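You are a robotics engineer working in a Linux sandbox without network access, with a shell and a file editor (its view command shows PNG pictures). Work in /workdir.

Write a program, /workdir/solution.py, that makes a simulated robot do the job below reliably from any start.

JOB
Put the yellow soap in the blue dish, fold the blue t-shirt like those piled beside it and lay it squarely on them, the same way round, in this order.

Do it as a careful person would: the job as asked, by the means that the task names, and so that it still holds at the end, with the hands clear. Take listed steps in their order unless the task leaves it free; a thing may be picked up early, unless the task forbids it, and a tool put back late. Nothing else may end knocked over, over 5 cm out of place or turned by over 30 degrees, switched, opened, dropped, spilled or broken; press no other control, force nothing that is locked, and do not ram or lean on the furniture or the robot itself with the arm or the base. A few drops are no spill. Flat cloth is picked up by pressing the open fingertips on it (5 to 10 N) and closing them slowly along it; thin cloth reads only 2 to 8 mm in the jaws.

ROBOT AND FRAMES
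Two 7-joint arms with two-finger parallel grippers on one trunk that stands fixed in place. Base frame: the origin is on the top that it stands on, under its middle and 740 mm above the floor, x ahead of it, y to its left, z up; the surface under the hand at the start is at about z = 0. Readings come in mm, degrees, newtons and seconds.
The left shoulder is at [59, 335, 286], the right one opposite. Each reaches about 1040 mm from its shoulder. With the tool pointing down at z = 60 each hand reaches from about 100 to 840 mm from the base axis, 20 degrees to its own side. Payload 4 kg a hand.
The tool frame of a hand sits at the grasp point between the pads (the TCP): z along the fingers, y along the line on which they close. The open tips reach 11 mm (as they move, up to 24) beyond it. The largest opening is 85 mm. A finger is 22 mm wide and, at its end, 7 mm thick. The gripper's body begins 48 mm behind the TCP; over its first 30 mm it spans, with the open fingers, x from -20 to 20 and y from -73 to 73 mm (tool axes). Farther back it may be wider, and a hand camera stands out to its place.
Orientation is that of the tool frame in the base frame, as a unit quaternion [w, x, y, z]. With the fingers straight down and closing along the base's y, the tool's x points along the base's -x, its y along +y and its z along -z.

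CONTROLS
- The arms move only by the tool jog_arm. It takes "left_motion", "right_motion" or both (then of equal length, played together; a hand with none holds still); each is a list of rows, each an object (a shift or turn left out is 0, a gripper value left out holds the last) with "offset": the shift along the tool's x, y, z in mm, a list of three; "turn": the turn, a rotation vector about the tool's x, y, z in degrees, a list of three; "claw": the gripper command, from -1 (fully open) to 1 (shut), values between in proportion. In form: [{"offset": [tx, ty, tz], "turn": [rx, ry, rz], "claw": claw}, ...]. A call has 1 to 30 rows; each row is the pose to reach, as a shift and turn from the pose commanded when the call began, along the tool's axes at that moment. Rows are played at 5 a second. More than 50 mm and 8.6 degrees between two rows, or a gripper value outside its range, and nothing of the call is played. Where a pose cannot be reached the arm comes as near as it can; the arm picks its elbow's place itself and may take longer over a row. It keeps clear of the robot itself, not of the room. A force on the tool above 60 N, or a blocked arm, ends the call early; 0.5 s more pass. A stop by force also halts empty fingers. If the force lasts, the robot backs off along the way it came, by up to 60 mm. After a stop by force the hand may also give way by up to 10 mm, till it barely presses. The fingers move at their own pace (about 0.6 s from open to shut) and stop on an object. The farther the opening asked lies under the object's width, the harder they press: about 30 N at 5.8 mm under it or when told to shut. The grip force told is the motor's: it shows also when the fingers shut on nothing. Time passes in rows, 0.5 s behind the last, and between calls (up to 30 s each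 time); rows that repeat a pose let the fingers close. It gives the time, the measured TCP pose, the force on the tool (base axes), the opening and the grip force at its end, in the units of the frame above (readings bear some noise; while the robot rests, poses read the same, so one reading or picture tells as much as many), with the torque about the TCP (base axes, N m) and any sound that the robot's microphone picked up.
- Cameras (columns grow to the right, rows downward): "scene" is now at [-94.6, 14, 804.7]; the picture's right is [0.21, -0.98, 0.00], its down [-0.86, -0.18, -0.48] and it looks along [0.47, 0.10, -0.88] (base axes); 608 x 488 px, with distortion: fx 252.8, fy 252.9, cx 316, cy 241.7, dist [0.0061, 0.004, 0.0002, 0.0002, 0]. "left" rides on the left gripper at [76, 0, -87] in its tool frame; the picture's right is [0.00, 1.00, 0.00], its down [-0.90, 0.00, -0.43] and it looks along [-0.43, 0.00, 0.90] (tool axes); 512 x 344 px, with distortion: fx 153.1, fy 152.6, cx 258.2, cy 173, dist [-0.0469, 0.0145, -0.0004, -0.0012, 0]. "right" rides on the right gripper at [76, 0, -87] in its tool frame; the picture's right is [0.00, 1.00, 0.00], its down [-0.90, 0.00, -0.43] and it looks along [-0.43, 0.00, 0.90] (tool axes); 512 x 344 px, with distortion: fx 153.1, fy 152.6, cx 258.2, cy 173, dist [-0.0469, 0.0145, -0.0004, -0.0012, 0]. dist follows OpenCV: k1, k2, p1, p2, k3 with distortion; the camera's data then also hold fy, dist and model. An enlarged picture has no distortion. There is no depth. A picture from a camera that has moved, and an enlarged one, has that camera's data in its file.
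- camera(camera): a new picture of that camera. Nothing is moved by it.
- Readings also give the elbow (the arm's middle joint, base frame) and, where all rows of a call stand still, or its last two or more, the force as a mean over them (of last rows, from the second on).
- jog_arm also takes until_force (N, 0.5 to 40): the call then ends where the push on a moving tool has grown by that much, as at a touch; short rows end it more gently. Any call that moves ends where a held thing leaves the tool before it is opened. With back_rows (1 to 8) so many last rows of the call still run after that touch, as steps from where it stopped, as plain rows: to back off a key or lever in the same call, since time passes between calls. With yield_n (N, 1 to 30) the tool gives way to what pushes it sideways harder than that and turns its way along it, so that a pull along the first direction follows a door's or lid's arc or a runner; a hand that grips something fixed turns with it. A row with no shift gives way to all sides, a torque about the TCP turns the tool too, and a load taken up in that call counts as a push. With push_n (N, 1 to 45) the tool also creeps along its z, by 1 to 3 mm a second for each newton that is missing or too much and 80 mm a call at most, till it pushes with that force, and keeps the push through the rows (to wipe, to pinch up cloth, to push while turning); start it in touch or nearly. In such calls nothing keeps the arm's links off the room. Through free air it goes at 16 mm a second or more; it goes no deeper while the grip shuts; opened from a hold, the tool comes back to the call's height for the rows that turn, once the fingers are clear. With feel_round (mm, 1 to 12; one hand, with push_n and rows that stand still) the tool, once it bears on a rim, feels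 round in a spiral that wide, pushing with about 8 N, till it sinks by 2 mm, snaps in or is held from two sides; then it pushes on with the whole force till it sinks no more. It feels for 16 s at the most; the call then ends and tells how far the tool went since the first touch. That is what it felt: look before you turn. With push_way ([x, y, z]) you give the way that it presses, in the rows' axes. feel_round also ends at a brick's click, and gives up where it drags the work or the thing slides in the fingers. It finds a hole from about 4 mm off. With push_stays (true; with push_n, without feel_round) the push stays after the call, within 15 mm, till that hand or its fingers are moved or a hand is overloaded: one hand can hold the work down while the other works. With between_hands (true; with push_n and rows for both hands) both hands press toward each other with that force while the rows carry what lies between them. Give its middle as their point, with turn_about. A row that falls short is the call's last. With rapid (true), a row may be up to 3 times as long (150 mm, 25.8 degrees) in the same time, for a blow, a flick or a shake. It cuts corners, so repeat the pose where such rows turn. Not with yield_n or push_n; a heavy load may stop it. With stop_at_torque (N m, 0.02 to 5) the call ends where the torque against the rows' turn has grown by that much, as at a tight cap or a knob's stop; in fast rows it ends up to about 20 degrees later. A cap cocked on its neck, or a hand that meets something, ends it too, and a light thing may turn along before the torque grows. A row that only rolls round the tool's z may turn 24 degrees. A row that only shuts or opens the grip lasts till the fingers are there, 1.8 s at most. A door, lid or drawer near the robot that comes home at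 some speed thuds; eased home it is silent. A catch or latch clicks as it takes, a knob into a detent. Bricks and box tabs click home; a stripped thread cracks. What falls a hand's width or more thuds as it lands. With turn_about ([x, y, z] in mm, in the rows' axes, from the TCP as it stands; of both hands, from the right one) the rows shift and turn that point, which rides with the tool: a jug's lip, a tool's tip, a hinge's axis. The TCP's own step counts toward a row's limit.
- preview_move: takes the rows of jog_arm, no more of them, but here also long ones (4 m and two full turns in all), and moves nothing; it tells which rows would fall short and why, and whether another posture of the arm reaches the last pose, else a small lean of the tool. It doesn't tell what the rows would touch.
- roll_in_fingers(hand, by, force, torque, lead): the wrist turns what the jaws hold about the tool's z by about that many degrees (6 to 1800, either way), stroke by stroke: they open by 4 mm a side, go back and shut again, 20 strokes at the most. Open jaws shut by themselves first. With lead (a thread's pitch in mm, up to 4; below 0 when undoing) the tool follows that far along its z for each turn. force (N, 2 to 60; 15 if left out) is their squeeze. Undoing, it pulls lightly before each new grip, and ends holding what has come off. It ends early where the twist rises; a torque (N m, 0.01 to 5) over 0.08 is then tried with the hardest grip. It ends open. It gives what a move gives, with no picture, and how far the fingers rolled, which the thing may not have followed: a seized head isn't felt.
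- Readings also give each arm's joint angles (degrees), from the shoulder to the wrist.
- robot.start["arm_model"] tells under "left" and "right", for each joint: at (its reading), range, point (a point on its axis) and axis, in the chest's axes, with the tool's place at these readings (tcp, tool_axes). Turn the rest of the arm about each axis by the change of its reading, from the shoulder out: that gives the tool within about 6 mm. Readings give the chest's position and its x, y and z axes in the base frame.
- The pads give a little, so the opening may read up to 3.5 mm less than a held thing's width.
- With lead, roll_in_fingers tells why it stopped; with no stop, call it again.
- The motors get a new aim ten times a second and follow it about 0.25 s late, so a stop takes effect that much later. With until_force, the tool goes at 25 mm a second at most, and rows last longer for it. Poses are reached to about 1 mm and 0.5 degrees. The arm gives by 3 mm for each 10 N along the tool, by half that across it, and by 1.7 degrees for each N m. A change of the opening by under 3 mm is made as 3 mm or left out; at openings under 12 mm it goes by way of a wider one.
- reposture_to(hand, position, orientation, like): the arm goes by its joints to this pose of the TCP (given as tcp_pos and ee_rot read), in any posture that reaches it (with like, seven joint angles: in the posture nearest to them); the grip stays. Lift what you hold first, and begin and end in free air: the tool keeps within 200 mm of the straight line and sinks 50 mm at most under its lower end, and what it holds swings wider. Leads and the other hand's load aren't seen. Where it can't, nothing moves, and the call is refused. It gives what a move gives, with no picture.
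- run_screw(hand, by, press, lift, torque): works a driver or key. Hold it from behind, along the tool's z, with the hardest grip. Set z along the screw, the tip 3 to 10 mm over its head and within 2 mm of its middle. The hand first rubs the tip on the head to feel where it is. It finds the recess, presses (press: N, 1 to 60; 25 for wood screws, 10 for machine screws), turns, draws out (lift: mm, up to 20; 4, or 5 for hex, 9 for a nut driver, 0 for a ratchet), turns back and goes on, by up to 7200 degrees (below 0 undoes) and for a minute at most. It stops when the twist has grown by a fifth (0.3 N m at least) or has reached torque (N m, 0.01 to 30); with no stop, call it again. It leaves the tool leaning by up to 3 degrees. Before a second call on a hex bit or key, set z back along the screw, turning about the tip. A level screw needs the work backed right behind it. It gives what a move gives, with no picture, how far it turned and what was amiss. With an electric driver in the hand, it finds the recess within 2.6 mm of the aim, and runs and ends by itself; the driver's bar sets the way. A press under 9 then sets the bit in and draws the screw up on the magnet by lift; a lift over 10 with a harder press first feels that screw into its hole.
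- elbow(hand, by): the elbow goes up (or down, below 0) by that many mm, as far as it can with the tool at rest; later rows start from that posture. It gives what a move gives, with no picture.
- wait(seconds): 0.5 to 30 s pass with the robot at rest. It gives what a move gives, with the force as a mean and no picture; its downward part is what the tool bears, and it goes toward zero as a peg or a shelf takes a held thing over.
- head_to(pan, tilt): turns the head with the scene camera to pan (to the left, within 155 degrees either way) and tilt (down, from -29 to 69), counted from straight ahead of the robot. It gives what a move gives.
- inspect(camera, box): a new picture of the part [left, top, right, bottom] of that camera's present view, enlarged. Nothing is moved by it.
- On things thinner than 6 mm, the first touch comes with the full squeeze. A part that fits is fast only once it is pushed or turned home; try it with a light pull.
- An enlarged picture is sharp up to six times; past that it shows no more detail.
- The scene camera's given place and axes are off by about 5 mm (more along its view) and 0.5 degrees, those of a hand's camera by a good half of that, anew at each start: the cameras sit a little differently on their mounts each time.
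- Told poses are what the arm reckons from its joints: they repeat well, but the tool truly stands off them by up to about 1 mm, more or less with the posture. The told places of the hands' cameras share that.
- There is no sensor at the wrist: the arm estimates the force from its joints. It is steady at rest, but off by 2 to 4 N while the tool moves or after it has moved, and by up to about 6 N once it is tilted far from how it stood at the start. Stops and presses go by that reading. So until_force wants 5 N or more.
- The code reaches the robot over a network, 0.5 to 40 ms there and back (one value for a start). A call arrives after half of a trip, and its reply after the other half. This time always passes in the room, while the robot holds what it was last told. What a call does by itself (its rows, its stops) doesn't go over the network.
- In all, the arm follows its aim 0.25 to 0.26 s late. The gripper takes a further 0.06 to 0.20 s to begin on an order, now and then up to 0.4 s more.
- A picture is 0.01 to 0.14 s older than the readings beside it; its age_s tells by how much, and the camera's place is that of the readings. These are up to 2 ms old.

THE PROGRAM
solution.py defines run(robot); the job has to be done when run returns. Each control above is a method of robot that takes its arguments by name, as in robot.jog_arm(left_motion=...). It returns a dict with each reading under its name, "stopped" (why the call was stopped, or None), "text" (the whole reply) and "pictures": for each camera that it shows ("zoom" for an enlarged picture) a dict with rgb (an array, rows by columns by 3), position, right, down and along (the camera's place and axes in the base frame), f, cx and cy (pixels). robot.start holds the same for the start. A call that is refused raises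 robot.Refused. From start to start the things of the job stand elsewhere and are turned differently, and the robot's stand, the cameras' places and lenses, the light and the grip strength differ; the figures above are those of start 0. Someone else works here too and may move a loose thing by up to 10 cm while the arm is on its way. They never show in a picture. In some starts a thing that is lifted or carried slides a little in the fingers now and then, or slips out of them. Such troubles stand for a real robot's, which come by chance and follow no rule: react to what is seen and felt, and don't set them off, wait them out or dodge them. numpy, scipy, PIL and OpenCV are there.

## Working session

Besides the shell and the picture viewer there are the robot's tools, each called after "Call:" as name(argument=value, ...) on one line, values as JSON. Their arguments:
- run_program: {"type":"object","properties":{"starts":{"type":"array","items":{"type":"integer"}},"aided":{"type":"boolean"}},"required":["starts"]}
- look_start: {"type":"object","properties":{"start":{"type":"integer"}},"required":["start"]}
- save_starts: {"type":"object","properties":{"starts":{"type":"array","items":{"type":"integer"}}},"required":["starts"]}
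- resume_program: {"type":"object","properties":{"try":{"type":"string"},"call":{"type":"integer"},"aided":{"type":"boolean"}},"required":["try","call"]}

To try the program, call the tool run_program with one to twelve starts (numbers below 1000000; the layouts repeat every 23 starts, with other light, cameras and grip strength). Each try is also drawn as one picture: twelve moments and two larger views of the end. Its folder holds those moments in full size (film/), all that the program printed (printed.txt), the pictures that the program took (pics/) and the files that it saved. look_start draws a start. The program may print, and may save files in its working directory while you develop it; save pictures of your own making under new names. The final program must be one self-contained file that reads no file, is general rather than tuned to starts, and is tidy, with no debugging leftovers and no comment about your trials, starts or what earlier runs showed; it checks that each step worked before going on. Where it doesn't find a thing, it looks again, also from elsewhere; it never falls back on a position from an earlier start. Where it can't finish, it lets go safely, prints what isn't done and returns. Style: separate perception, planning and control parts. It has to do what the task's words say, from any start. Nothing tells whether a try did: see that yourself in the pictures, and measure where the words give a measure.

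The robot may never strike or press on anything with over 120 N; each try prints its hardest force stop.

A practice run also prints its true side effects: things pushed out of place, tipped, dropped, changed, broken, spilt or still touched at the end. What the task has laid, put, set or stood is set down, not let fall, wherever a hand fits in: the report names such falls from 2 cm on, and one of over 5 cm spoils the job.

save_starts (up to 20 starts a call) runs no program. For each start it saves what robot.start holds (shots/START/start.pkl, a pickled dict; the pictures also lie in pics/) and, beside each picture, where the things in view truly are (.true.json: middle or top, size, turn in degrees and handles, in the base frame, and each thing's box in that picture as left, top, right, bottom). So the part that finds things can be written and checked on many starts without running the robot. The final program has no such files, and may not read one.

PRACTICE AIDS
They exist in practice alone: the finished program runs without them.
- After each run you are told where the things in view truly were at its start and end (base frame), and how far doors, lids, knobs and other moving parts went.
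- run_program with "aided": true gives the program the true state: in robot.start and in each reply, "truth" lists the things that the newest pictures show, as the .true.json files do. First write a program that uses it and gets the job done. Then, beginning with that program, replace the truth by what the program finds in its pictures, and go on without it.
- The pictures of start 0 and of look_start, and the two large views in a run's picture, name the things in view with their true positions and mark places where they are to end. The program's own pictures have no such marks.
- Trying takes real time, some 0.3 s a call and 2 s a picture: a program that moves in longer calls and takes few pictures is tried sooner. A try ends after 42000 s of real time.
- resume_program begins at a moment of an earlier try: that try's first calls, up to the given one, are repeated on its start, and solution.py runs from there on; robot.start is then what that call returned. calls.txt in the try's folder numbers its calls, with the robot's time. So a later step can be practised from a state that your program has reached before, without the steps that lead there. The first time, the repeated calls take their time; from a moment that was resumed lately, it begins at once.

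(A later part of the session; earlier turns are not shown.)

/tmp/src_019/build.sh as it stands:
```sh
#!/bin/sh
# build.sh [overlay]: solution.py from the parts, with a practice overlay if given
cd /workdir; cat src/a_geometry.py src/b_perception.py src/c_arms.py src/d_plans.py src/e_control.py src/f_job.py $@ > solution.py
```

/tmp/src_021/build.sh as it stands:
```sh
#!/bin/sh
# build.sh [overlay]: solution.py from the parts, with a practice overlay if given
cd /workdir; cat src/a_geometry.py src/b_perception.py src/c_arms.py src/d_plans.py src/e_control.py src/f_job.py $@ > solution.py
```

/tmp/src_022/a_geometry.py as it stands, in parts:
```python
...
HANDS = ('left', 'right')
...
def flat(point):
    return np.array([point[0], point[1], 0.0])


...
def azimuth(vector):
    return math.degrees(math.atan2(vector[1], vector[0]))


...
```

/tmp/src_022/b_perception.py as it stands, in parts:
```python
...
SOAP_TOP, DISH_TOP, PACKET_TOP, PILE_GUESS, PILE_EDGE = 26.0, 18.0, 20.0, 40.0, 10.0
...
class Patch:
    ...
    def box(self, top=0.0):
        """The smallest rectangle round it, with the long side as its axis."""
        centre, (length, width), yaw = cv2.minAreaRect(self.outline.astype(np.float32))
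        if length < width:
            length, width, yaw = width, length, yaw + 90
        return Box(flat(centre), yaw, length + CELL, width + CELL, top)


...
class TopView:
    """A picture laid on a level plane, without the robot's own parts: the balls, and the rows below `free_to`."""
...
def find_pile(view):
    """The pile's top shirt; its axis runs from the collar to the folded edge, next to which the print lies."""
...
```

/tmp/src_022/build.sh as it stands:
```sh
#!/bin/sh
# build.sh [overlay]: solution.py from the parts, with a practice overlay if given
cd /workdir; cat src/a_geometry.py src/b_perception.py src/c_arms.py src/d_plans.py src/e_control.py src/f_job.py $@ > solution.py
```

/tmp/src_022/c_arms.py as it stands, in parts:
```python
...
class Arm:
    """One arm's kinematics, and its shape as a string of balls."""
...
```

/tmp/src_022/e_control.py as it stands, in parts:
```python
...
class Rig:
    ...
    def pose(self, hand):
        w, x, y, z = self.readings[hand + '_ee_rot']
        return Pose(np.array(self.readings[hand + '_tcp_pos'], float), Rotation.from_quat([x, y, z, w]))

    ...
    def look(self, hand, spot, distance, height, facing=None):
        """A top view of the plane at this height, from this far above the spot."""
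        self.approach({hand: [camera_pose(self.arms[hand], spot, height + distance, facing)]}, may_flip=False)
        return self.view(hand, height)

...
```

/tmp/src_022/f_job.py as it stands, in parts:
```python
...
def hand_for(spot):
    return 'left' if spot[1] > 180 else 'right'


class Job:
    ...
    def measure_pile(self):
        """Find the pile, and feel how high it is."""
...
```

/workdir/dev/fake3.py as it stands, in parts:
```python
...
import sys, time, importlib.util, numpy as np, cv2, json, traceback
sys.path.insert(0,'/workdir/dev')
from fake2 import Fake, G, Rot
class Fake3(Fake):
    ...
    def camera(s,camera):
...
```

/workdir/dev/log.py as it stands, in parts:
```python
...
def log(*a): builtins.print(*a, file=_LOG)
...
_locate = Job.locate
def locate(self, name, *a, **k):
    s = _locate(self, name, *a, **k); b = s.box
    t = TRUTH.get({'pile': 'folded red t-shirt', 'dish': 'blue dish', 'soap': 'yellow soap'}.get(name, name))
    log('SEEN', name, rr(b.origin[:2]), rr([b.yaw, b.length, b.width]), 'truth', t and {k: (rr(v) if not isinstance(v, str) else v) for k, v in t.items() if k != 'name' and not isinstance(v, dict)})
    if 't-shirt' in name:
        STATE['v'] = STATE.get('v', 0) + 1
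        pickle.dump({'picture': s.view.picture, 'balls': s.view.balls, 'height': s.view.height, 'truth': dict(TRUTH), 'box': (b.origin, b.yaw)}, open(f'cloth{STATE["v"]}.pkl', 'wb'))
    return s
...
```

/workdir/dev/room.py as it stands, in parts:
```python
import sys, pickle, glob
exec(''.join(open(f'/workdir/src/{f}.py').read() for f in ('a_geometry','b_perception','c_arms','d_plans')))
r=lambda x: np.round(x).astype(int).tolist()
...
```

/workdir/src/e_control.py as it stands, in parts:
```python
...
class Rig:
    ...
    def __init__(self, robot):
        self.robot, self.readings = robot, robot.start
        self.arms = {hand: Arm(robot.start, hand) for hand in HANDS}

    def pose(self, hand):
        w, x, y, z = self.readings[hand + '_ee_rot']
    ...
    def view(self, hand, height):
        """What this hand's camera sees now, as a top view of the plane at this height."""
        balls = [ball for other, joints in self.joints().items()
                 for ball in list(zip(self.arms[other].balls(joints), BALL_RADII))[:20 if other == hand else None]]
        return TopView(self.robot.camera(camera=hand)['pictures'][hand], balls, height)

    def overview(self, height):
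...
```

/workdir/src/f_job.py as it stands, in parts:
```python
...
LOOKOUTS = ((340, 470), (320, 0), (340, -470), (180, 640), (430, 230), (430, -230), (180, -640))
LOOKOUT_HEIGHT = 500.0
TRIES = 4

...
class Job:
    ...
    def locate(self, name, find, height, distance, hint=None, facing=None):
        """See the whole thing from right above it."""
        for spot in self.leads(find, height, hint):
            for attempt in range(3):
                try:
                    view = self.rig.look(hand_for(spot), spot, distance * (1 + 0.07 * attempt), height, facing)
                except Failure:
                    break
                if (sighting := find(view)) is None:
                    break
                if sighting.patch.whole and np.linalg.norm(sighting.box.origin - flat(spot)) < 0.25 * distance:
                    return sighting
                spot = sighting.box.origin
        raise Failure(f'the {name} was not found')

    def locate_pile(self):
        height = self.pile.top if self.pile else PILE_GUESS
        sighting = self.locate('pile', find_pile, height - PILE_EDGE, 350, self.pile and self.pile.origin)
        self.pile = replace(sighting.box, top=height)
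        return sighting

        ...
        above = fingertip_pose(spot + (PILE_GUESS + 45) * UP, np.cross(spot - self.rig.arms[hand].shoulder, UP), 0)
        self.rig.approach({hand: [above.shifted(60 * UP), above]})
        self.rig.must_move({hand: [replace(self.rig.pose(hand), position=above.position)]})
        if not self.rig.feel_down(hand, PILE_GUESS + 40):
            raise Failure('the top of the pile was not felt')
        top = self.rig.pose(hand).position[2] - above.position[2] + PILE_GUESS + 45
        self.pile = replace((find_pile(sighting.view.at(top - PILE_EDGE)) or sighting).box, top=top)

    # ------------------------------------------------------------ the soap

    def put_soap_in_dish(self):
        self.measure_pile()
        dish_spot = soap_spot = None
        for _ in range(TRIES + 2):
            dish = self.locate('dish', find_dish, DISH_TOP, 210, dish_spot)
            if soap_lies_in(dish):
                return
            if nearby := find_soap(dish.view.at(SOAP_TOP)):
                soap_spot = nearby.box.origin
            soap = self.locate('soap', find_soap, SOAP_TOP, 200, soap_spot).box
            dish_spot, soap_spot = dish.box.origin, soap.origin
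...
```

```bash
cd /workdir; cat dev/ed.py; python - <<'E'
import sys; sys.path.insert(0,'/workdir/dev')
def sub(f,a,b):
    p=f'/workdir/src/{f}.py'; t=open(p).read(); assert t.count(a)==1,(a,t.count(a)); open(p,'w').write(t.replace(a,b))
sub('e_control',"""        self.arms = {hand: Arm(robot.start, hand) for hand in HANDS}
""","""        self.arms = {hand: Arm(robot.start, hand) for hand in HANDS}
        self.camera_errors = {}
""")
sub('e_control',"""        return TopView(self.robot.camera(camera=hand)['pictures'][hand], balls, height)
""","""        picture = self.robot.camera(camera=hand)['pictures'][hand]
        error = self.pose(hand).rotation.apply(self.camera_errors.get(hand, np.zeros(3)))
        return TopView({**picture, 'position': picture['position'] - error}, balls, height)
""")
sub('f_job',"""LOOKOUT_HEIGHT = 500.0
""","""LOOKOUT_HEIGHT, LOOKING_REACH, PILE_DISTANCE = 500.0, 520.0, 350.0
LARGEST_CAMERA_ERROR = 15.0
""")
sub('f_job',"""    def locate(self, name""","""    def viewer(self, spot):
        \"\"\"The hand to look at the spot with: the one whose camera is calibrated, if it can get there.\"\"\"
        return next((hand for hand in self.rig.camera_errors
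                     if np.linalg.norm(flat(spot - self.rig.arms[hand].shoulder)) < LOOKING_REACH), hand_for(spot))

    def locate(self, name""")
sub('f_job',"self.rig.look(hand_for(spot), spot, distance * (1","self.rig.look(self.viewer(spot), spot, distance * (1")
sub('f_job',"height - PILE_EDGE, 350, self.pile and","height - PILE_EDGE, PILE_DISTANCE, self.pile and")
sub('f_job',"""    # ------------------------------------------------------------ the soap

    def put_soap_in_dish(self):
        self.measure_pile()
""","""    def calibrate_camera(self):
        \"\"\"Two looks at the pile, the hand turned opposite ways, disagree by twice the error in the camera's place.\"\"\"
        spot, hand = self.pile.origin, hand_for(self.pile.origin)
        outward = azimuth(spot - self.rig.arms[hand].shoulder)
        with contextlib.suppress(Failure):
            first, second = (find_pile(self.rig.look(hand, spot, PILE_DISTANCE, self.pile.top - PILE_EDGE, facing))
                             for facing in (outward + 90, outward - 90))
            if first and second and first.patch.whole and second.patch.whole:
                error = (second.box.origin - first.box.origin) / 2
                if np.linalg.norm(error) < LARGEST_CAMERA_ERROR:
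                    self.rig.camera_errors[hand] = self.rig.pose(hand).rotation.inv().apply(error)

    # ------------------------------------------------------------ the soap

    def put_soap_in_dish(self):
        self.measure_pile()
        self.calibrate_camera()
""")
E
cat >> dev/o_v8.py <<'E'
_cc = Job.calibrate_camera
def calibrate_camera(self):
    _cc(self); log('CAL', {h: np.round(e, 1).tolist() for h, e in self.rig.camera_errors.items()})
Job.calibrate_camera = calibrate_camera
E
awk 'length>120' src/*.py; src/build.sh dev/log.py dev/o_v8.py; cd /tmp/f; for n in 0 1 2 3 4 5 6 7 8 9 10 11 12 13 14 15 16 17 18 19; do (mkdir -p /tmp/f/$n; cd /tmp/f/$n; python /workdir/dev/fake3.py $n > out.txt 2>&1; grep -E "Traceback|CAL|FAULT" log.txt >> out.txt) & if (( n % 5 == 4 )); then wait; fi; done; wait; for n in $(seq 0 19); do cut -c1-400 /tmp/f/$n/out.txt; done; nproc
```

```text
def sub(path, *pairs):
    s=open(path).read()
    for a,b in pairs:
        assert s.count(a)==1,(path,a,s.count(a)); s=s.replace(a,b)
    open(path,'w').write(s)
def between(path,a,b,new):
    s=open(path).read(); i=s.index(a); j=s.index(b,i) if b else len(s); open(path,'w').write(s[:i]+new+s[j:])
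0 time 320 [118, 153, 196, 238, 299] calls 104 repostures 30 cpu 8 back (-77, 13) wide (725, 97) low (219, 92) ['call 52 gap 11 limit 38', 'call 53 gap 12 limit 46', 'call 63 gap 11 limit 35', 'call 65 gap 11 limit 43', 'call 66 gap 11 limit 55', 'call 67 gap 11 limit 51', 'call 68 gap 11 limit 6', 'call 69 gap 11 limit 4', 'call 70 gap 11 limit 6']
CAL {'left': [-0.7, 0.1, -0.0]}
1 time 307 [111, 146, 187, 226, 286] calls 102 repostures 29 cpu 7 back (-50, 2) wide (752, 99) low (219, 90) ['call 50 gap 10 limit 38', 'call 51 gap 11 limit 46']
CAL {'left': [-0.9, -0.1, 0.0]}
2 time 309 [110, 145, 188, 230, 288] calls 102 repostures 28 cpu 7 back (-112, 6) wide (749, 94) low (219, 90) ['call 61 gap 11 limit 35', 'call 63 gap 11 limit 43', 'call 64 gap 11 limit 55', 'call 65 gap 11 limit 51', 'call 66 gap 11 limit 6', 'call 67 gap 11 limit 4', 'call 68 gap 11 limit 6']
CAL {'left': [-0.9, 0.1, 0.0]}
3 time 309 [111, 146, 188, 230, 288] calls 102 repostures 28 cpu 7 back (-115, 6) wide (752, 94) low (219, 90) ['call 61 gap 12 limit 35', 'call 63 gap 12 limit 43', 'call 64 gap 12 limit 55', 'call 65 gap 12 limit 51', 'call 66 gap 12 limit 6', 'call 67 gap 12 limit 4', 'call 68 gap 12 limit 12']
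CAL {'left': [-0.8, 0.0, 0.0]}
4 time 310 [111, 146, 188, 230, 289] calls 102 repostures 28 cpu 7 back (-50, 2) wide (735, 94) low (219, 90) ['call 61 gap 11 limit 35', 'call 63 gap 11 limit 43', 'call 64 gap 11 limit 55', 'call 65 gap 11 limit 51', 'call 66 gap 11 limit 6', 'call 67 gap 11 limit 4', 'call 68 gap 11 limit 7']
CAL {'left': [-0.9, 0.1, 0.0]}
5 time 318 [117, 152, 194, 237, 295] calls 104 repostures 30 cpu 7 back (-130, 6) wide (807, 97) low (219, 92) ['call 63 gap 11 limit 35', 'call 65 gap 11 limit 43', 'call 66 gap 11 limit 55', 'call 67 gap 11 limit 51', 'call 68 gap 11 limit 6', 'call 69 gap 11 limit 4', 'call 70 gap 11 limit 12']
CAL {'left': [-0.8, 0.1, 0.0]}
6 time 310 [117, 151, 193, 231, 290] calls 104 repostures 31 cpu 7 back (-120, 17) wide (722, 96) low (219, 92) ['call 52 gap 10 limit 38', 'call 53 gap 11 limit 46']
CAL {'left': [-1.0, -0.0, 0.0]}
7 time 306 [116, 149, 189, 228, 286] calls 103 repostures 29 cpu 7 back (-95, 7) wide (689, 9) low (219, 91) ['call 68 gap 73 limit 2']
CAL {'left': [-0.9, -0.1, 0.0]}
8 time 308 [111, 146, 187, 226, 285] calls 102 repostures 29 cpu 7 back (-121, 6) wide (720, 95) low (219, 90) []
CAL {'left': [-0.9, 0.1, -0.0]}
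9 time 310 [111, 145, 188, 230, 289] calls 102 repostures 28 cpu 7 back (-57, 84) wide (703, 94) low (219, 90) ['call 50 gap 10 limit 38', 'call 51 gap 11 limit 46', 'call 61 gap 11 limit 35', 'call 63 gap 11 limit 43', 'call 64 gap 11 limit 55', 'call 65 gap 11 limit 51', 'call 66 gap 11 limit 6', 'call 67 gap 11 limit 4', 'call 68 gap 11 limit 6']
CAL {'left': [-0.9, 0.1, -0.0]}
10 time 309 [112, 146, 188, 226, 287] calls 102 repostures 29 cpu 7 back (-64, 84) wide (716, 99) low (219, 90) ['call 50 gap 10 limit 38', 'call 51 gap 11 limit 46']
CAL {'left': [-0.6, 0.2, 0.0]}
11 time 306 [111, 146, 187, 226, 285] calls 102 repostures 29 cpu 7 back (-133, 16) wide (726, 95) low (219, 90) ['call 50 gap 12 limit 38']
CAL {'left': [-0.7, -0.0, 0.0]}
12 time 309 [111, 145, 188, 230, 289] calls 102 repostures 28 cpu 7 back (-50, 2) wide (781, 15) low (219, 90) ['call 16 gap 554 limit 3', 'call 61 gap 11 limit 35', 'call 63 gap 11 limit 43', 'call 64 gap 11 limit 55', 'call 65 gap 11 limit 51', 'call 66 gap 11 limit 6', 'call 67 gap 11 limit 4', 'call 68 gap 11 limit 12']
CAL {'left': [-1.1, 0.1, 0.0]}
13 time 311 [112, 147, 189, 231, 290] calls 102 repostures 28 cpu 7 back (-123, 16) wide (785, 94) low (219, 90) ['call 50 gap 10 limit 38', 'call 51 gap 11 limit 46', 'call 61 gap 11 limit 35', 'call 63 gap 11 limit 43', 'call 64 gap 11 limit 55', 'call 65 gap 11 limit 51', 'call 66 gap 11 limit 6', 'call 67 gap 11 limit 4', 'call 68 gap 11 limit 6']
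CAL {'left': [-0.8, -0.0, 0.0]}
14 time 321 [118, 152, 195, 237, 297] calls 104 repostures 30 cpu 7 back (-88, 101) wide (716, 97) low (219, 92) ['call 63 gap 11 limit 35', 'call 65 gap 11 limit 43', 'call 66 gap 11 limit 55', 'call 67 gap 11 limit 51', 'call 68 gap 11 limit 6', 'call 69 gap 11 limit 4', 'call 70 gap 11 limit 6']
CAL {'left': [-0.7, -0.1, 0.0]}
15 time 313 [115, 150, 192, 234, 293] calls 103 repostures 29 cpu 7 back (-106, 15) wide (776, 95) low (219, 91) ['call 51 gap 10 limit 38', 'call 52 gap 11 limit 46', 'call 62 gap 12 limit 35', 'call 64 gap 12 limit 43', 'call 65 gap 12 limit 55', 'call 66 gap 12 limit 51', 'call 67 gap 12 limit 6', 'call 68 gap 12 limit 4', 'call 69 gap 12 limit 12']
CAL {'left': [-1.0, 0.0, 0.0]}
16 time 312 [112, 146, 189, 231, 291] calls 102 repostures 28 cpu 7 back (-65, 84) wide (713, 94) low (219, 90) ['call 50 gap 12 limit 38', 'call 61 gap 12 limit 35', 'call 63 gap 12 limit 43', 'call 64 gap 12 limit 55', 'call 65 gap 12 limit 51', 'call 66 gap 11 limit 6', 'call 67 gap 11 limit 4', 'call 68 gap 11 limit 6']
CAL {'left': [-0.8, 0.1, 0.0]}
17 time 313 [111, 146, 188, 230, 290] calls 102 repostures 28 cpu 7 back (-49, 99) wide (782, 95) low (219, 90) ['call 61 gap 11 limit 35', 'call 63 gap 11 limit 43', 'call 64 gap 11 limit 55', 'call 65 gap 11 limit 51', 'call 66 gap 11 limit 6', 'call 67 gap 11 limit 4', 'call 68 gap 11 limit 12']
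CAL {'left': [-0.8, -0.0, 0.0]}
18 time 312 [111, 146, 188, 230, 290] calls 102 repostures 28 cpu 7 back (-50, 2) wide (757, 95) low (219, 90) ['call 61 gap 11 limit 35', 'call 63 gap 11 limit 43', 'call 64 gap 11 limit 55', 'call 65 gap 11 limit 51', 'call 66 gap 11 limit 6', 'call 67 gap 11 limit 4', 'call 68 gap 11 limit 6']
CAL {'left': [-0.9, -0.1, 0.0]}
19 time 319 [121, 155, 197, 235, 295] calls 105 repostures 32 cpu 7 back (-129, 6) wide (737, 98) low (219, 93) ['call 53 gap 10 limit 38', 'call 54 gap 11 limit 46']
CAL {'left': [-1.0, 0.0, 0.0]}
2
```

```bash
cd /workdir; cat dev/rooms.py; cd /tmp/f; python /workdir/dev/rooms.py 0 8 2>&1 | cut -c1-900; sed -n 40,75p /tmp/f/0/log.txt | cut -c1-150
```

```text
"""rooms.py starts: the room that choose_postures finds for each cloth move, offline"""
import sys; sys.path.insert(0,'/workdir/dev')
from fake3 import *
for n in sys.argv[1:]:
    m=load(); f=Fake3(int(n),m); hook(m,f); o=m.choose_postures; out=[]
    def cp(arms,joints,paths,may_flip=True):
        b,r=o(arms,joints,paths,may_flip)
        if len(paths['left'])>5 or r<20:
            d=[]
            for h,s in b.items():
                J=np.array(s.joints); L=np.minimum(J-arms[h].range[:,0],arms[h].range[:,1]-J); i,j=np.unravel_index(L.argmin(),L.shape)
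                d.append(f"{h[0]}{s.room:.0f}(q{j+1}@{i}:{L.min():.1f} {np.round(s.path[i].position).astype(int).tolist()})")
            out.append(f"{r:.0f} "+' '.join(d))
        return b,r
    m.choose_postures=cp; m.run(f); print(n,*out,sep='\n   ')
0
   42 l89(q4@19:11.7 [193, 63, 36]) r89(q6@22:30.7 [543, 10, 121])
   11 l89(q6@21:32.7 [541, 56, 121]) r89(q4@18:15.0 [199, -45, 36])
   11 l13(q4@22:1.6 [115, 94, 48]) r56(q4@22:7.0 [126, -67, 48])
   94 l156(q4@0:36.2 [392, 431, 233]) r94(q4@3:27.0 [237, 10, 31])
   29 l55(q4@3:14.7 [336, 175, 31]) r87(q4@3:18.9 [336, 16, 34])
8
   42 l89(q4@19:11.6 [193, 64, 36]) r89(q6@22:30.6 [543, 11, 121])
   15 l89(q6@21:32.7 [541, 55, 121]) r89(q4@18:15.5 [204, -45, 36])
   14 l14(q4@22:1.7 [115, 93, 48]) r43(q4@22:6.6 [126, -67, 48])
   94 l156(q4@0:36.2 [392, 431, 233]) r94(q4@3:27.0 [238, 10, 31])
   34 l52(q4@3:14.9 [336, 173, 31]) r47(q4@3:19.2 [336, 18, 34])
44 rep t=95.5 real=5 L[313, 133, 456] F[0, 0, 0] w=85.0 g=0.0 E285 
SEEN blue t-shirt [314, 61] [0, 520, 552] truth {'centre': [301, 69, 2], 'corners': [[155, 334, 3], [193, -213, 3], [573, -94, 3], [547, 269, 2]], 'to
46 jog t=98.6 real=7 R[555, -91, 127] F[0, 0, 0] w=40.0 g=0.2 E285 
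47 rep t=101.3 real=7 R[555, -91, 126] F[0, 0, 0] w=40.0 g=0.2 E285 
48 jog t=105.0 real=7 L[226, -192, 127] F[0, 0, 0] w=40.0 g=0.0 E285 
49 rep t=107.7 real=7 L[226, -192, 127] F[0, 0, 0] w=40.0 g=0.0 E285 
50 jog t=109.2 real=7 L[226, -192, 27] F[0, 0, 0] w=40.0 g=0.0 R[555, -91, 27] F[0, 0, 0] w=40.0 g=0.2 E285 
51 jog t=112.1 real=7 L[217, -176, 27] F[0, 0, 0] w=4 g=0.0 R[553, -73, 27] F[0, 0, 0] w=4 g=0.2 E285 push_n 
52 jog t=113.2 real=7 L[215, -236, 34] F[0, 0, 0] w=4 g=0.0 R[553, -132, 34] F[0, 0, 0] w=4 g=0.2 E285 
53 jog t=116.1 real=7 L[197, 18, 36] F[0, 0, 0] w=4 g=0.0 R[545, -24, 36] F[0, 0, 0] w=4 g=0.2 E285 
54 jog t=118.4 real=7 L[194, 53, 121] F[0, 0, 0] w=40.0 g=0.0 R[543, 10, 121] F[0, 0, 0] w=40.0 g=0.2 E285 
55 jog t=122.1 real=8 R[392, -431, 233] F[0, 0, 0] w=85.0 g=0.2 E285 
56 rep t=124.8 real=8 R[392, -431, 233] F[0, 0, 0] w=85.0 g=0.2 E285 
57 jog t=127.7 real=8 L[288, 46, 459] F[0, 0, 0] w=85.0 g=0.0 E285 
SEEN blue t-shirt [311, 98] [0, 512, 392] truth {'centre': [301, 69, 2], 'corners': [[155, 334, 3], [193, -213, 3], [573, -94, 3], [547, 269, 2]], 'to
59 jog t=131.8 real=10 L[530, 220, 127] F[0, 0, 0] w=40.0 g=0.0 E285 
60 rep t=134.5 real=10 L[530, 220, 127] F[0, 0, 0] w=40.0 g=0.0 E285 
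61 jog t=140.0 real=10 R[188, 275, 127] F[0, 0, 0] w=40.0 g=0.2 E285 
62 rep t=142.7 real=10 R[188, 275, 127] F[0, 0, 0] w=40.0 g=0.2 E285 
63 jog t=144.2 real=10 L[531, 220, 27] F[0, 0, 0] w=40.0 g=0.0 R[188, 275, 27] F[0, 0, 0] w=40.0 g=0.2 E285 
64 jog t=147.1 real=10 L[532, 202, 27] F[0, 0, 0] w=4 g=0.0 R[181, 258, 27] F[0, 0, 0] w=4 g=0.2 E285 push_n 
65 jog t=148.0 real=10 L[532, 198, 34] F[0, 0, 0] w=4 g=0.0 R[180, 255, 34] F[0, 0, 0] w=4 g=0.2 E285 
66 jog t=150.9 real=11 L[539, 91, 36] F[0, 0, 0] w=4 g=0.0 R[196, 0, 36] F[0, 0, 0] w=4 g=0.2 E285 
67 jog t=153.2 real=11 L[541, 56, 121] F[0, 0, 0] w=40.0 g=0.0 R[199, -35, 121] F[0, 0, 0] w=40.0 g=0.2 E285 
68 jog t=158.1 real=11 R[392, -431, 233] F[0, 0, 0] w=85.0 g=0.2 E285 
69 rep t=160.8 real=11 R[392, -431, 233] F[0, 0, 0] w=85.0 g=0.2 E285 
70 rep t=163.5 real=11 L[541, 56, 121] F[0, 0, 0] w=40.0 g=0.0 E285 
71 jog t=166.4 real=11 L[291, 26, 459] F[0, 0, 0] w=85.0 g=0.0 E285 
SEEN blue t-shirt [312, 27] [0, 512, 250] truth {'centre': [301, 69, 2], 'corners': [[155, 334, 3], [193, -213, 3], [573, -94, 3], [547, 269, 2]], 'to
HEM ([588, 127, 38], [160, 97, 48]) ([599, -34, 38], [171, -64, 48])
73 jog t=171.5 real=13 L[547, 124, 129] F[0, 0, 0] w=52.0 g=0.0 E285 
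74 rep t=174.2 real=13 L[547, 124, 129] F[0, 0, 0] w=52.0 g=0.0 E285 
75 jog t=179.7 real=13 R[558, -37, 129] F[0, 0, 0] w=52.0 g=0.2 E285 
76 rep t=182.4 real=13 R[558, -37, 129] F[0, 0, 0] w=52.0 g=0.2 E285 
77 jog t=183.9 real=13 L[547, 124, 29] F[0, 0, 0] w=52.0 g=0.0 R[558, -37, 29] F[0, 0, 0] w=52.0 g=0.2 E285 
79 jog t=187.4 real=13 L[523, 123, 29] F[0, 0, 0] w=4 g=0.0 R[534, -39, 29] F[0, 0, 0] w=4 g=0.2 E285 push_n 
```

```bash
cd /workdir; rm -rf /tmp/src_023; cp -r src /tmp/src_023
```

```text
(no output)
```

Call:
run_program(starts=[24,26,27,28,29,31,32,33,38,39,41,42], aided=true)

```text
start 24: the program ran to its end; ended at 354 s after 121 calls; force stops 0; side effects: none; picture: runs/023_start24/film.png
truly, at the start (base frame, mm): yellow soap middle [456.0, 457.0, 15.0], turned 105.0 degrees; stain soap dish top [495.0, 570.0, 4.0], turned 90.0 degrees; blue t-shirt middle [301.0, 69.0, 2.0], its own corners (two of the hem, then the upper outer ends) [[547.0, 270.0, 2.0], [573.0, -94.0, 3.0], [194.0, -213.0, 3.0], [155.0, 334.0, 3.0]], the middle of its top edge [78.0, 54.0, 2.0], 100% lying open; blue dish middle [495.0, 570.0, 11.0], turned 90.0 degrees; folded red t-shirt middle [230.0, 545.0, 31.0], turned 98.0 degrees; folded white t-shirt middle [228.0, 548.0, 10.0], turned 96.0 degrees
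truly, at the end (base frame, mm): yellow soap middle [496.0, 568.0, 19.0], turned -179.0 degrees; stain soap dish top [495.0, 570.0, 4.0], turned 90.0 degrees; blue t-shirt middle [245.0, 548.0, 56.0], its own corners (two of the hem, then the upper outer ends) [[142.0, 488.0, 47.0], [161.0, 593.0, 44.0], [203.0, 505.0, 69.0], [201.0, 593.0, 52.0]], the middle of its top edge [123.0, 532.0, 43.0], 27% lying open; folded red t-shirt middle [230.0, 545.0, 31.0], turned 98.0 degrees; blue dish middle [495.0, 570.0, 11.0], turned 90.0 degrees; folded white t-shirt middle [228.0, 548.0, 10.0], turned 96.0 degrees

start 26: the program ran to its end; ended at 348 s after 121 calls; force stops 0; side effects: none; picture: runs/023_start26/film.png
truly, at the start (base frame, mm): yellow soap middle [528.0, 432.0, 15.0], turned 123.0 degrees; stain soap dish top [495.0, 570.0, 4.0], turned 90.0 degrees; blue t-shirt middle [301.0, 69.0, 2.0], its own corners (two of the hem, then the upper outer ends) [[547.0, 269.0, 2.0], [573.0, -94.0, 3.0], [193.0, -213.0, 3.0], [155.0, 334.0, 3.0]], the middle of its top edge [78.0, 54.0, 2.0], 100% lying open; folded red t-shirt middle [265.0, 534.0, 31.0], turned 68.0 degrees; blue dish middle [495.0, 570.0, 11.0], turned 90.0 degrees; folded white t-shirt middle [269.0, 538.0, 10.0], turned 66.0 degrees
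truly, at the end (base frame, mm): yellow soap middle [494.0, 570.0, 19.0], turned -180.0 degrees; stain soap dish top [495.0, 570.0, 4.0], turned 90.0 degrees; blue t-shirt middle [276.0, 528.0, 56.0], its own corners (two of the hem, then the upper outer ends) [[139.0, 498.0, 47.0], [205.0, 631.0, 46.0], [230.0, 500.0, 72.0], [248.0, 593.0, 61.0]], the middle of its top edge [165.0, 589.0, 43.0], 27% lying open; folded red t-shirt middle [265.0, 534.0, 31.0], turned 68.0 degrees; folded white t-shirt middle [269.0, 538.0, 10.0], turned 66.0 degrees; blue dish middle [495.0, 570.0, 11.0], turned 90.0 degrees

start 27: the program ran to its end; ended at 368 s after 135 calls; force stops 0; side effects: none; picture: runs/023_start27/film.png
truly, at the start (base frame, mm): yellow soap middle [401.0, 341.0, 15.0], turned 95.0 degrees; stain soap dish top [495.0, 570.0, 4.0], turned 90.0 degrees; blue t-shirt middle [301.0, 69.0, 2.0], its own corners (two of the hem, then the upper outer ends) [[547.0, 269.0, 2.0], [573.0, -94.0, 3.0], [193.0, -213.0, 3.0], [155.0, 334.0, 3.0]], the middle of its top edge [78.0, 54.0, 2.0], 100% lying open; folded red t-shirt middle [231.0, 537.0, 31.0], turned 82.0 degrees; blue dish middle [495.0, 570.0, 11.0], turned 90.0 degrees; folded white t-shirt middle [234.0, 552.0, 10.0], turned 79.0 degrees
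truly, at the end (base frame, mm): yellow soap middle [495.0, 571.0, 19.0], turned -180.0 degrees; stain soap dish top [495.0, 570.0, 4.0], turned 90.0 degrees; blue t-shirt middle [238.0, 536.0, 55.0], its own corners (two of the hem, then the upper outer ends) [[120.0, 494.0, 48.0], [153.0, 593.0, 43.0], [189.0, 502.0, 62.0], [198.0, 589.0, 66.0]], the middle of its top edge [118.0, 563.0, 43.0], 28% lying open; folded red t-shirt middle [231.0, 537.0, 31.0], turned 82.0 degrees; blue dish middle [495.0, 570.0, 11.0], turned 90.0 degrees; folded white t-shirt middle [234.0, 552.0, 10.0], turned 79.0 degrees

start 28: the program ran to its end; ended at 360 s after 123 calls; force stops 0; side effects: none; picture: runs/023_start28/film.png
truly, at the start (base frame, mm): yellow soap middle [496.0, 413.0, 15.0], turned 75.0 degrees; stain soap dish top [495.0, 570.0, 4.0], turned 90.0 degrees; blue t-shirt middle [301.0, 69.0, 2.0], its own corners (two of the hem, then the upper outer ends) [[547.0, 269.0, 2.0], [573.0, -94.0, 3.0], [193.0, -213.0, 3.0], [155.0, 334.0, 3.0]], the middle of its top edge [78.0, 54.0, 2.0], 100% lying open; blue dish middle [495.0, 570.0, 11.0], turned 90.0 degrees; folded red t-shirt middle [248.0, 542.0, 31.0], turned 122.0 degrees; folded white t-shirt middle [246.0, 550.0, 10.0], turned 119.0 degrees
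truly, at the end (base frame, mm): yellow soap middle [495.0, 570.0, 19.0], turned -180.0 degrees; stain soap dish top [495.0, 570.0, 4.0], turned 90.0 degrees; blue t-shirt middle [257.0, 552.0, 55.0], its own corners (two of the hem, then the upper outer ends) [[210.0, 425.0, 46.0], [148.0, 549.0, 47.0], [240.0, 490.0, 61.0], [193.0, 549.0, 47.0]], the middle of its top edge [138.0, 498.0, 43.0], 29% lying open; folded red t-shirt middle [248.0, 542.0, 31.0], turned 122.0 degrees; blue dish middle [495.0, 570.0, 11.0], turned 90.0 degrees; folded white t-shirt middle [246.0, 550.0, 10.0], turned 119.0 degrees

start 29: the program ran to its end; ended at 360 s after 121 calls; force stops 0; side effects: none; picture: runs/023_start29/film.png
truly, at the start (base frame, mm): yellow soap middle [500.0, 337.0, 15.0], turned 95.0 degrees; stain soap dish top [495.0, 570.0, 4.0], turned 90.0 degrees; blue t-shirt middle [301.0, 69.0, 2.0], its own corners (two of the hem, then the upper outer ends) [[547.0, 270.0, 2.0], [573.0, -94.0, 3.0], [194.0, -213.0, 3.0], [155.0, 334.0, 3.0]], the middle of its top edge [78.0, 54.0, 2.0], 100% lying open; blue dish middle [495.0, 570.0, 11.0], turned 90.0 degrees; folded red t-shirt middle [268.0, 514.0, 31.0], turned 75.0 degrees; folded white t-shirt middle [272.0, 524.0, 10.0], turned 72.0 degrees
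truly, at the end (base frame, mm): yellow soap middle [496.0, 568.0, 19.0], turned -180.0 degrees; stain soap dish top [495.0, 570.0, 4.0], turned 90.0 degrees; blue t-shirt middle [280.0, 504.0, 57.0], its own corners (two of the hem, then the upper outer ends) [[154.0, 470.0, 53.0], [211.0, 581.0, 46.0], [211.0, 498.0, 64.0], [257.0, 538.0, 48.0]], the middle of its top edge [149.0, 524.0, 43.0], 28% lying open; folded red t-shirt middle [268.0, 514.0, 31.0], turned 75.0 degrees; folded white t-shirt middle [272.0, 524.0, 10.0], turned 72.0 degrees; blue dish middle [495.0, 570.0, 11.0], turned 90.0 degrees

start 31: the program ran to its end; ended at 351 s after 121 calls; force stops 0; side effects: none; picture: runs/023_start31/film.png
truly, at the start (base frame, mm): yellow soap middle [450.0, 337.0, 15.0], turned 118.0 degrees; stain soap dish top [495.0, 570.0, 4.0], turned 90.0 degrees; blue t-shirt middle [301.0, 69.0, 2.0], its own corners (two of the hem, then the upper outer ends) [[547.0, 270.0, 2.0], [573.0, -94.0, 3.0], [194.0, -213.0, 3.0], [155.0, 334.0, 3.0]], the middle of its top edge [78.0, 54.0, 2.0], 100% lying open; blue dish middle [495.0, 570.0, 11.0], turned 90.0 degrees; folded red t-shirt middle [261.0, 531.0, 31.0], turned 104.0 degrees; folded white t-shirt middle [258.0, 533.0, 10.0], turned 101.0 degrees
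truly, at the end (base frame, mm): yellow soap middle [496.0, 568.0, 19.0], turned -180.0 degrees; stain soap dish top [495.0, 570.0, 4.0], turned 90.0 degrees; blue t-shirt middle [269.0, 532.0, 55.0], its own corners (two of the hem, then the upper outer ends) [[191.0, 449.0, 46.0], [156.0, 568.0, 46.0], [222.0, 493.0, 71.0], [213.0, 547.0, 49.0]], the middle of its top edge [146.0, 494.0, 41.0], 29% lying open; folded red t-shirt middle [261.0, 531.0, 31.0], turned 104.0 degrees; folded white t-shirt middle [258.0, 533.0, 10.0], turned 101.0 degrees; blue dish middle [495.0, 570.0, 11.0], turned 90.0 degrees

start 32: the program ran to its end; ended at 359 s after 122 calls; force stops 0; side effects: none; picture: runs/023_start32/film.png
truly, at the start (base frame, mm): yellow soap middle [403.0, 355.0, 15.0], turned 93.0 degrees; stain soap dish top [495.0, 570.0, 4.0], turned 90.0 degrees; blue t-shirt middle [301.0, 69.0, 2.0], its own corners (two of the hem, then the upper outer ends) [[547.0, 269.0, 2.0], [573.0, -94.0, 3.0], [193.0, -213.0, 3.0], [155.0, 334.0, 3.0]], the middle of its top edge [78.0, 54.0, 2.0], 100% lying open; blue dish middle [495.0, 570.0, 11.0], turned 90.0 degrees; folded red t-shirt middle [249.0, 512.0, 31.0], turned 86.0 degrees; folded white t-shirt middle [252.0, 524.0, 10.0], turned 84.0 degrees
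truly, at the end (base frame, mm): yellow soap middle [496.0, 568.0, 19.0], turned -180.0 degrees; stain soap dish top [495.0, 570.0, 4.0], turned 90.0 degrees; blue t-shirt middle [262.0, 510.0, 56.0], its own corners (two of the hem, then the upper outer ends) [[180.0, 452.0, 44.0], [195.0, 590.0, 48.0], [193.0, 480.0, 66.0], [230.0, 552.0, 47.0]], the middle of its top edge [123.0, 517.0, 33.0], 29% lying open; folded red t-shirt middle [249.0, 512.0, 31.0], turned 86.0 degrees; folded white t-shirt middle [252.0, 524.0, 10.0], turned 84.0 degrees; blue dish middle [495.0, 570.0, 11.0], turned 90.0 degrees

start 33: the program ran to its end; ended at 357 s after 121 calls; force stops 0; side effects: none; picture: runs/023_start33/film.png
truly, at the start (base frame, mm): yellow soap middle [436.0, 415.0, 15.0], turned 83.0 degrees; stain soap dish top [495.0, 570.0, 4.0], turned 90.0 degrees; blue t-shirt middle [301.0, 69.0, 2.0], its own corners (two of the hem, then the upper outer ends) [[547.0, 270.0, 2.0], [573.0, -94.0, 3.0], [194.0, -213.0, 3.0], [155.0, 334.0, 3.0]], the middle of its top edge [78.0, 54.0, 2.0], 100% lying open; blue dish middle [495.0, 570.0, 11.0], turned 90.0 degrees; folded red t-shirt middle [210.0, 531.0, 31.0], turned 91.0 degrees; folded white t-shirt middle [212.0, 539.0, 10.0], turned 88.0 degrees
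truly, at the end (base frame, mm): yellow soap middle [495.0, 571.0, 19.0], turned -180.0 degrees; stain soap dish top [495.0, 570.0, 4.0], turned 90.0 degrees; blue t-shirt middle [223.0, 529.0, 57.0], its own corners (two of the hem, then the upper outer ends) [[100.0, 475.0, 47.0], [141.0, 603.0, 45.0], [165.0, 488.0, 66.0], [197.0, 567.0, 51.0]], the middle of its top edge [91.0, 514.0, 42.0], 27% lying open; blue dish middle [495.0, 570.0, 11.0], turned 90.0 degrees; folded red t-shirt middle [210.0, 531.0, 31.0], turned 91.0 degrees; folded white t-shirt middle [212.0, 539.0, 10.0], turned 88.0 degrees

start 38: the program ran to its end; ended at 339 s after 123 calls; force stops 0; side effects: none; picture: runs/023_start38/film.png
truly, at the start (base frame, mm): yellow soap middle [362.0, 315.0, 15.0], turned 124.0 degrees; stain soap dish top [495.0, 570.0, 4.0], turned 90.0 degrees; blue t-shirt middle [301.0, 69.0, 2.0], its own corners (two of the hem, then the upper outer ends) [[547.0, 269.0, 2.0], [573.0, -94.0, 3.0], [193.0, -213.0, 3.0], [155.0, 334.0, 3.0]], the middle of its top edge [78.0, 54.0, 2.0], 100% lying open; folded red t-shirt middle [268.0, 560.0, 31.0], turned 70.0 degrees; folded white t-shirt middle [272.0, 565.0, 10.0], turned 67.0 degrees; blue dish middle [495.0, 570.0, 11.0], turned 90.0 degrees
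truly, at the end (base frame, mm): yellow soap middle [495.0, 570.0, 19.0], turned -180.0 degrees; stain soap dish top [495.0, 570.0, 4.0], turned 90.0 degrees; blue t-shirt middle [276.0, 556.0, 55.0], its own corners (two of the hem, then the upper outer ends) [[148.0, 558.0, 50.0], [207.0, 652.0, 46.0], [215.0, 527.0, 60.0], [260.0, 626.0, 56.0]], the middle of its top edge [157.0, 601.0, 42.0], 27% lying open; folded red t-shirt middle [268.0, 560.0, 31.0], turned 70.0 degrees; blue dish middle [495.0, 570.0, 11.0], turned 90.0 degrees; folded white t-shirt middle [272.0, 565.0, 10.0], turned 67.0 degrees

start 39: the program ran to its end; ended at 350 s after 121 calls; force stops 0; side effects: none; picture: runs/023_start39/film.png
truly, at the start (base frame, mm): yellow soap middle [478.0, 393.0, 15.0], turned 86.0 degrees; stain soap dish top [495.0, 570.0, 4.0], turned 90.0 degrees; blue t-shirt middle [301.0, 69.0, 2.0], its own corners (two of the hem, then the upper outer ends) [[547.0, 270.0, 2.0], [573.0, -94.0, 3.0], [194.0, -213.0, 3.0], [155.0, 334.0, 3.0]], the middle of its top edge [78.0, 54.0, 2.0], 100% lying open; blue dish middle [495.0, 570.0, 11.0], turned 90.0 degrees; folded red t-shirt middle [227.0, 518.0, 31.0], turned 84.0 degrees; folded white t-shirt middle [230.0, 531.0, 10.0], turned 81.0 degrees
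truly, at the end (base frame, mm): yellow soap middle [494.0, 570.0, 19.0], turned -180.0 degrees; stain soap dish top [495.0, 570.0, 4.0], turned 90.0 degrees; blue t-shirt middle [233.0, 517.0, 55.0], its own corners (two of the hem, then the upper outer ends) [[117.0, 479.0, 55.0], [150.0, 601.0, 44.0], [178.0, 500.0, 58.0], [195.0, 550.0, 46.0]], the middle of its top edge [109.0, 528.0, 42.0], 28% lying open; folded red t-shirt middle [227.0, 518.0, 31.0], turned 84.0 degrees; blue dish middle [495.0, 570.0, 11.0], turned 90.0 degrees; folded white t-shirt middle [230.0, 531.0, 10.0], turned 81.0 degrees

start 41: the program ran to its end; ended at 350 s after 121 calls; force stops 0; side effects: none; picture: runs/023_start41/film.png
truly, at the start (base frame, mm): yellow soap middle [520.0, 395.0, 15.0], turned 102.0 degrees; stain soap dish top [495.0, 570.0, 4.0], turned 90.0 degrees; blue t-shirt middle [301.0, 69.0, 2.0], its own corners (two of the hem, then the upper outer ends) [[547.0, 270.0, 2.0], [573.0, -94.0, 3.0], [194.0, -213.0, 3.0], [155.0, 334.0, 3.0]], the middle of its top edge [78.0, 54.0, 2.0], 100% lying open; blue dish middle [495.0, 570.0, 11.0], turned 90.0 degrees; folded red t-shirt middle [238.0, 541.0, 31.0], turned 101.0 degrees; folded white t-shirt middle [235.0, 543.0, 10.0], turned 99.0 degrees
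truly, at the end (base frame, mm): yellow soap middle [492.0, 570.0, 19.0], turned -180.0 degrees; stain soap dish top [494.0, 570.0, 4.0], turned 90.0 degrees; blue t-shirt middle [245.0, 542.0, 56.0], its own corners (two of the hem, then the upper outer ends) [[144.0, 461.0, 51.0], [146.0, 573.0, 46.0], [210.0, 494.0, 66.0], [191.0, 595.0, 69.0]], the middle of its top edge [126.0, 506.0, 43.0], 27% lying open; folded red t-shirt middle [238.0, 541.0, 31.0], turned 101.0 degrees; blue dish middle [494.0, 570.0, 11.0], turned 90.0 degrees; folded white t-shirt middle [235.0, 543.0, 10.0], turned 99.0 degrees

start 42: the program ran to its end; ended at 346 s after 123 calls; force stops 0; side effects: none; picture: runs/023_start42/film.png
truly, at the start (base frame, mm): yellow soap middle [530.0, 360.0, 15.0], turned 65.0 degrees; stain soap dish top [495.0, 570.0, 4.0], turned 90.0 degrees; blue t-shirt middle [301.0, 69.0, 2.0], its own corners (two of the hem, then the upper outer ends) [[547.0, 269.0, 2.0], [573.0, -94.0, 3.0], [193.0, -213.0, 3.0], [155.0, 334.0, 3.0]], the middle of its top edge [78.0, 54.0, 2.0], 100% lying open; blue dish middle [495.0, 570.0, 11.0], turned 90.0 degrees; folded red t-shirt middle [249.0, 544.0, 31.0], turned 105.0 degrees; folded white t-shirt middle [246.0, 546.0, 10.0], turned 103.0 degrees
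truly, at the end (base frame, mm): yellow soap middle [494.0, 573.0, 19.0], turned 180.0 degrees; stain soap dish top [495.0, 570.0, 4.0], turned 90.0 degrees; blue t-shirt middle [255.0, 548.0, 54.0], its own corners (two of the hem, then the upper outer ends) [[174.0, 453.0, 45.0], [143.0, 582.0, 46.0], [211.0, 496.0, 62.0], [207.0, 571.0, 49.0]], the middle of its top edge [125.0, 518.0, 35.0], 29% lying open; folded red t-shirt middle [249.0, 544.0, 31.0], turned 105.0 degrees; blue dish middle [495.0, 570.0, 11.0], turned 90.0 degrees; folded white t-shirt middle [246.0, 546.0, 10.0], turned 103.0 degrees
```

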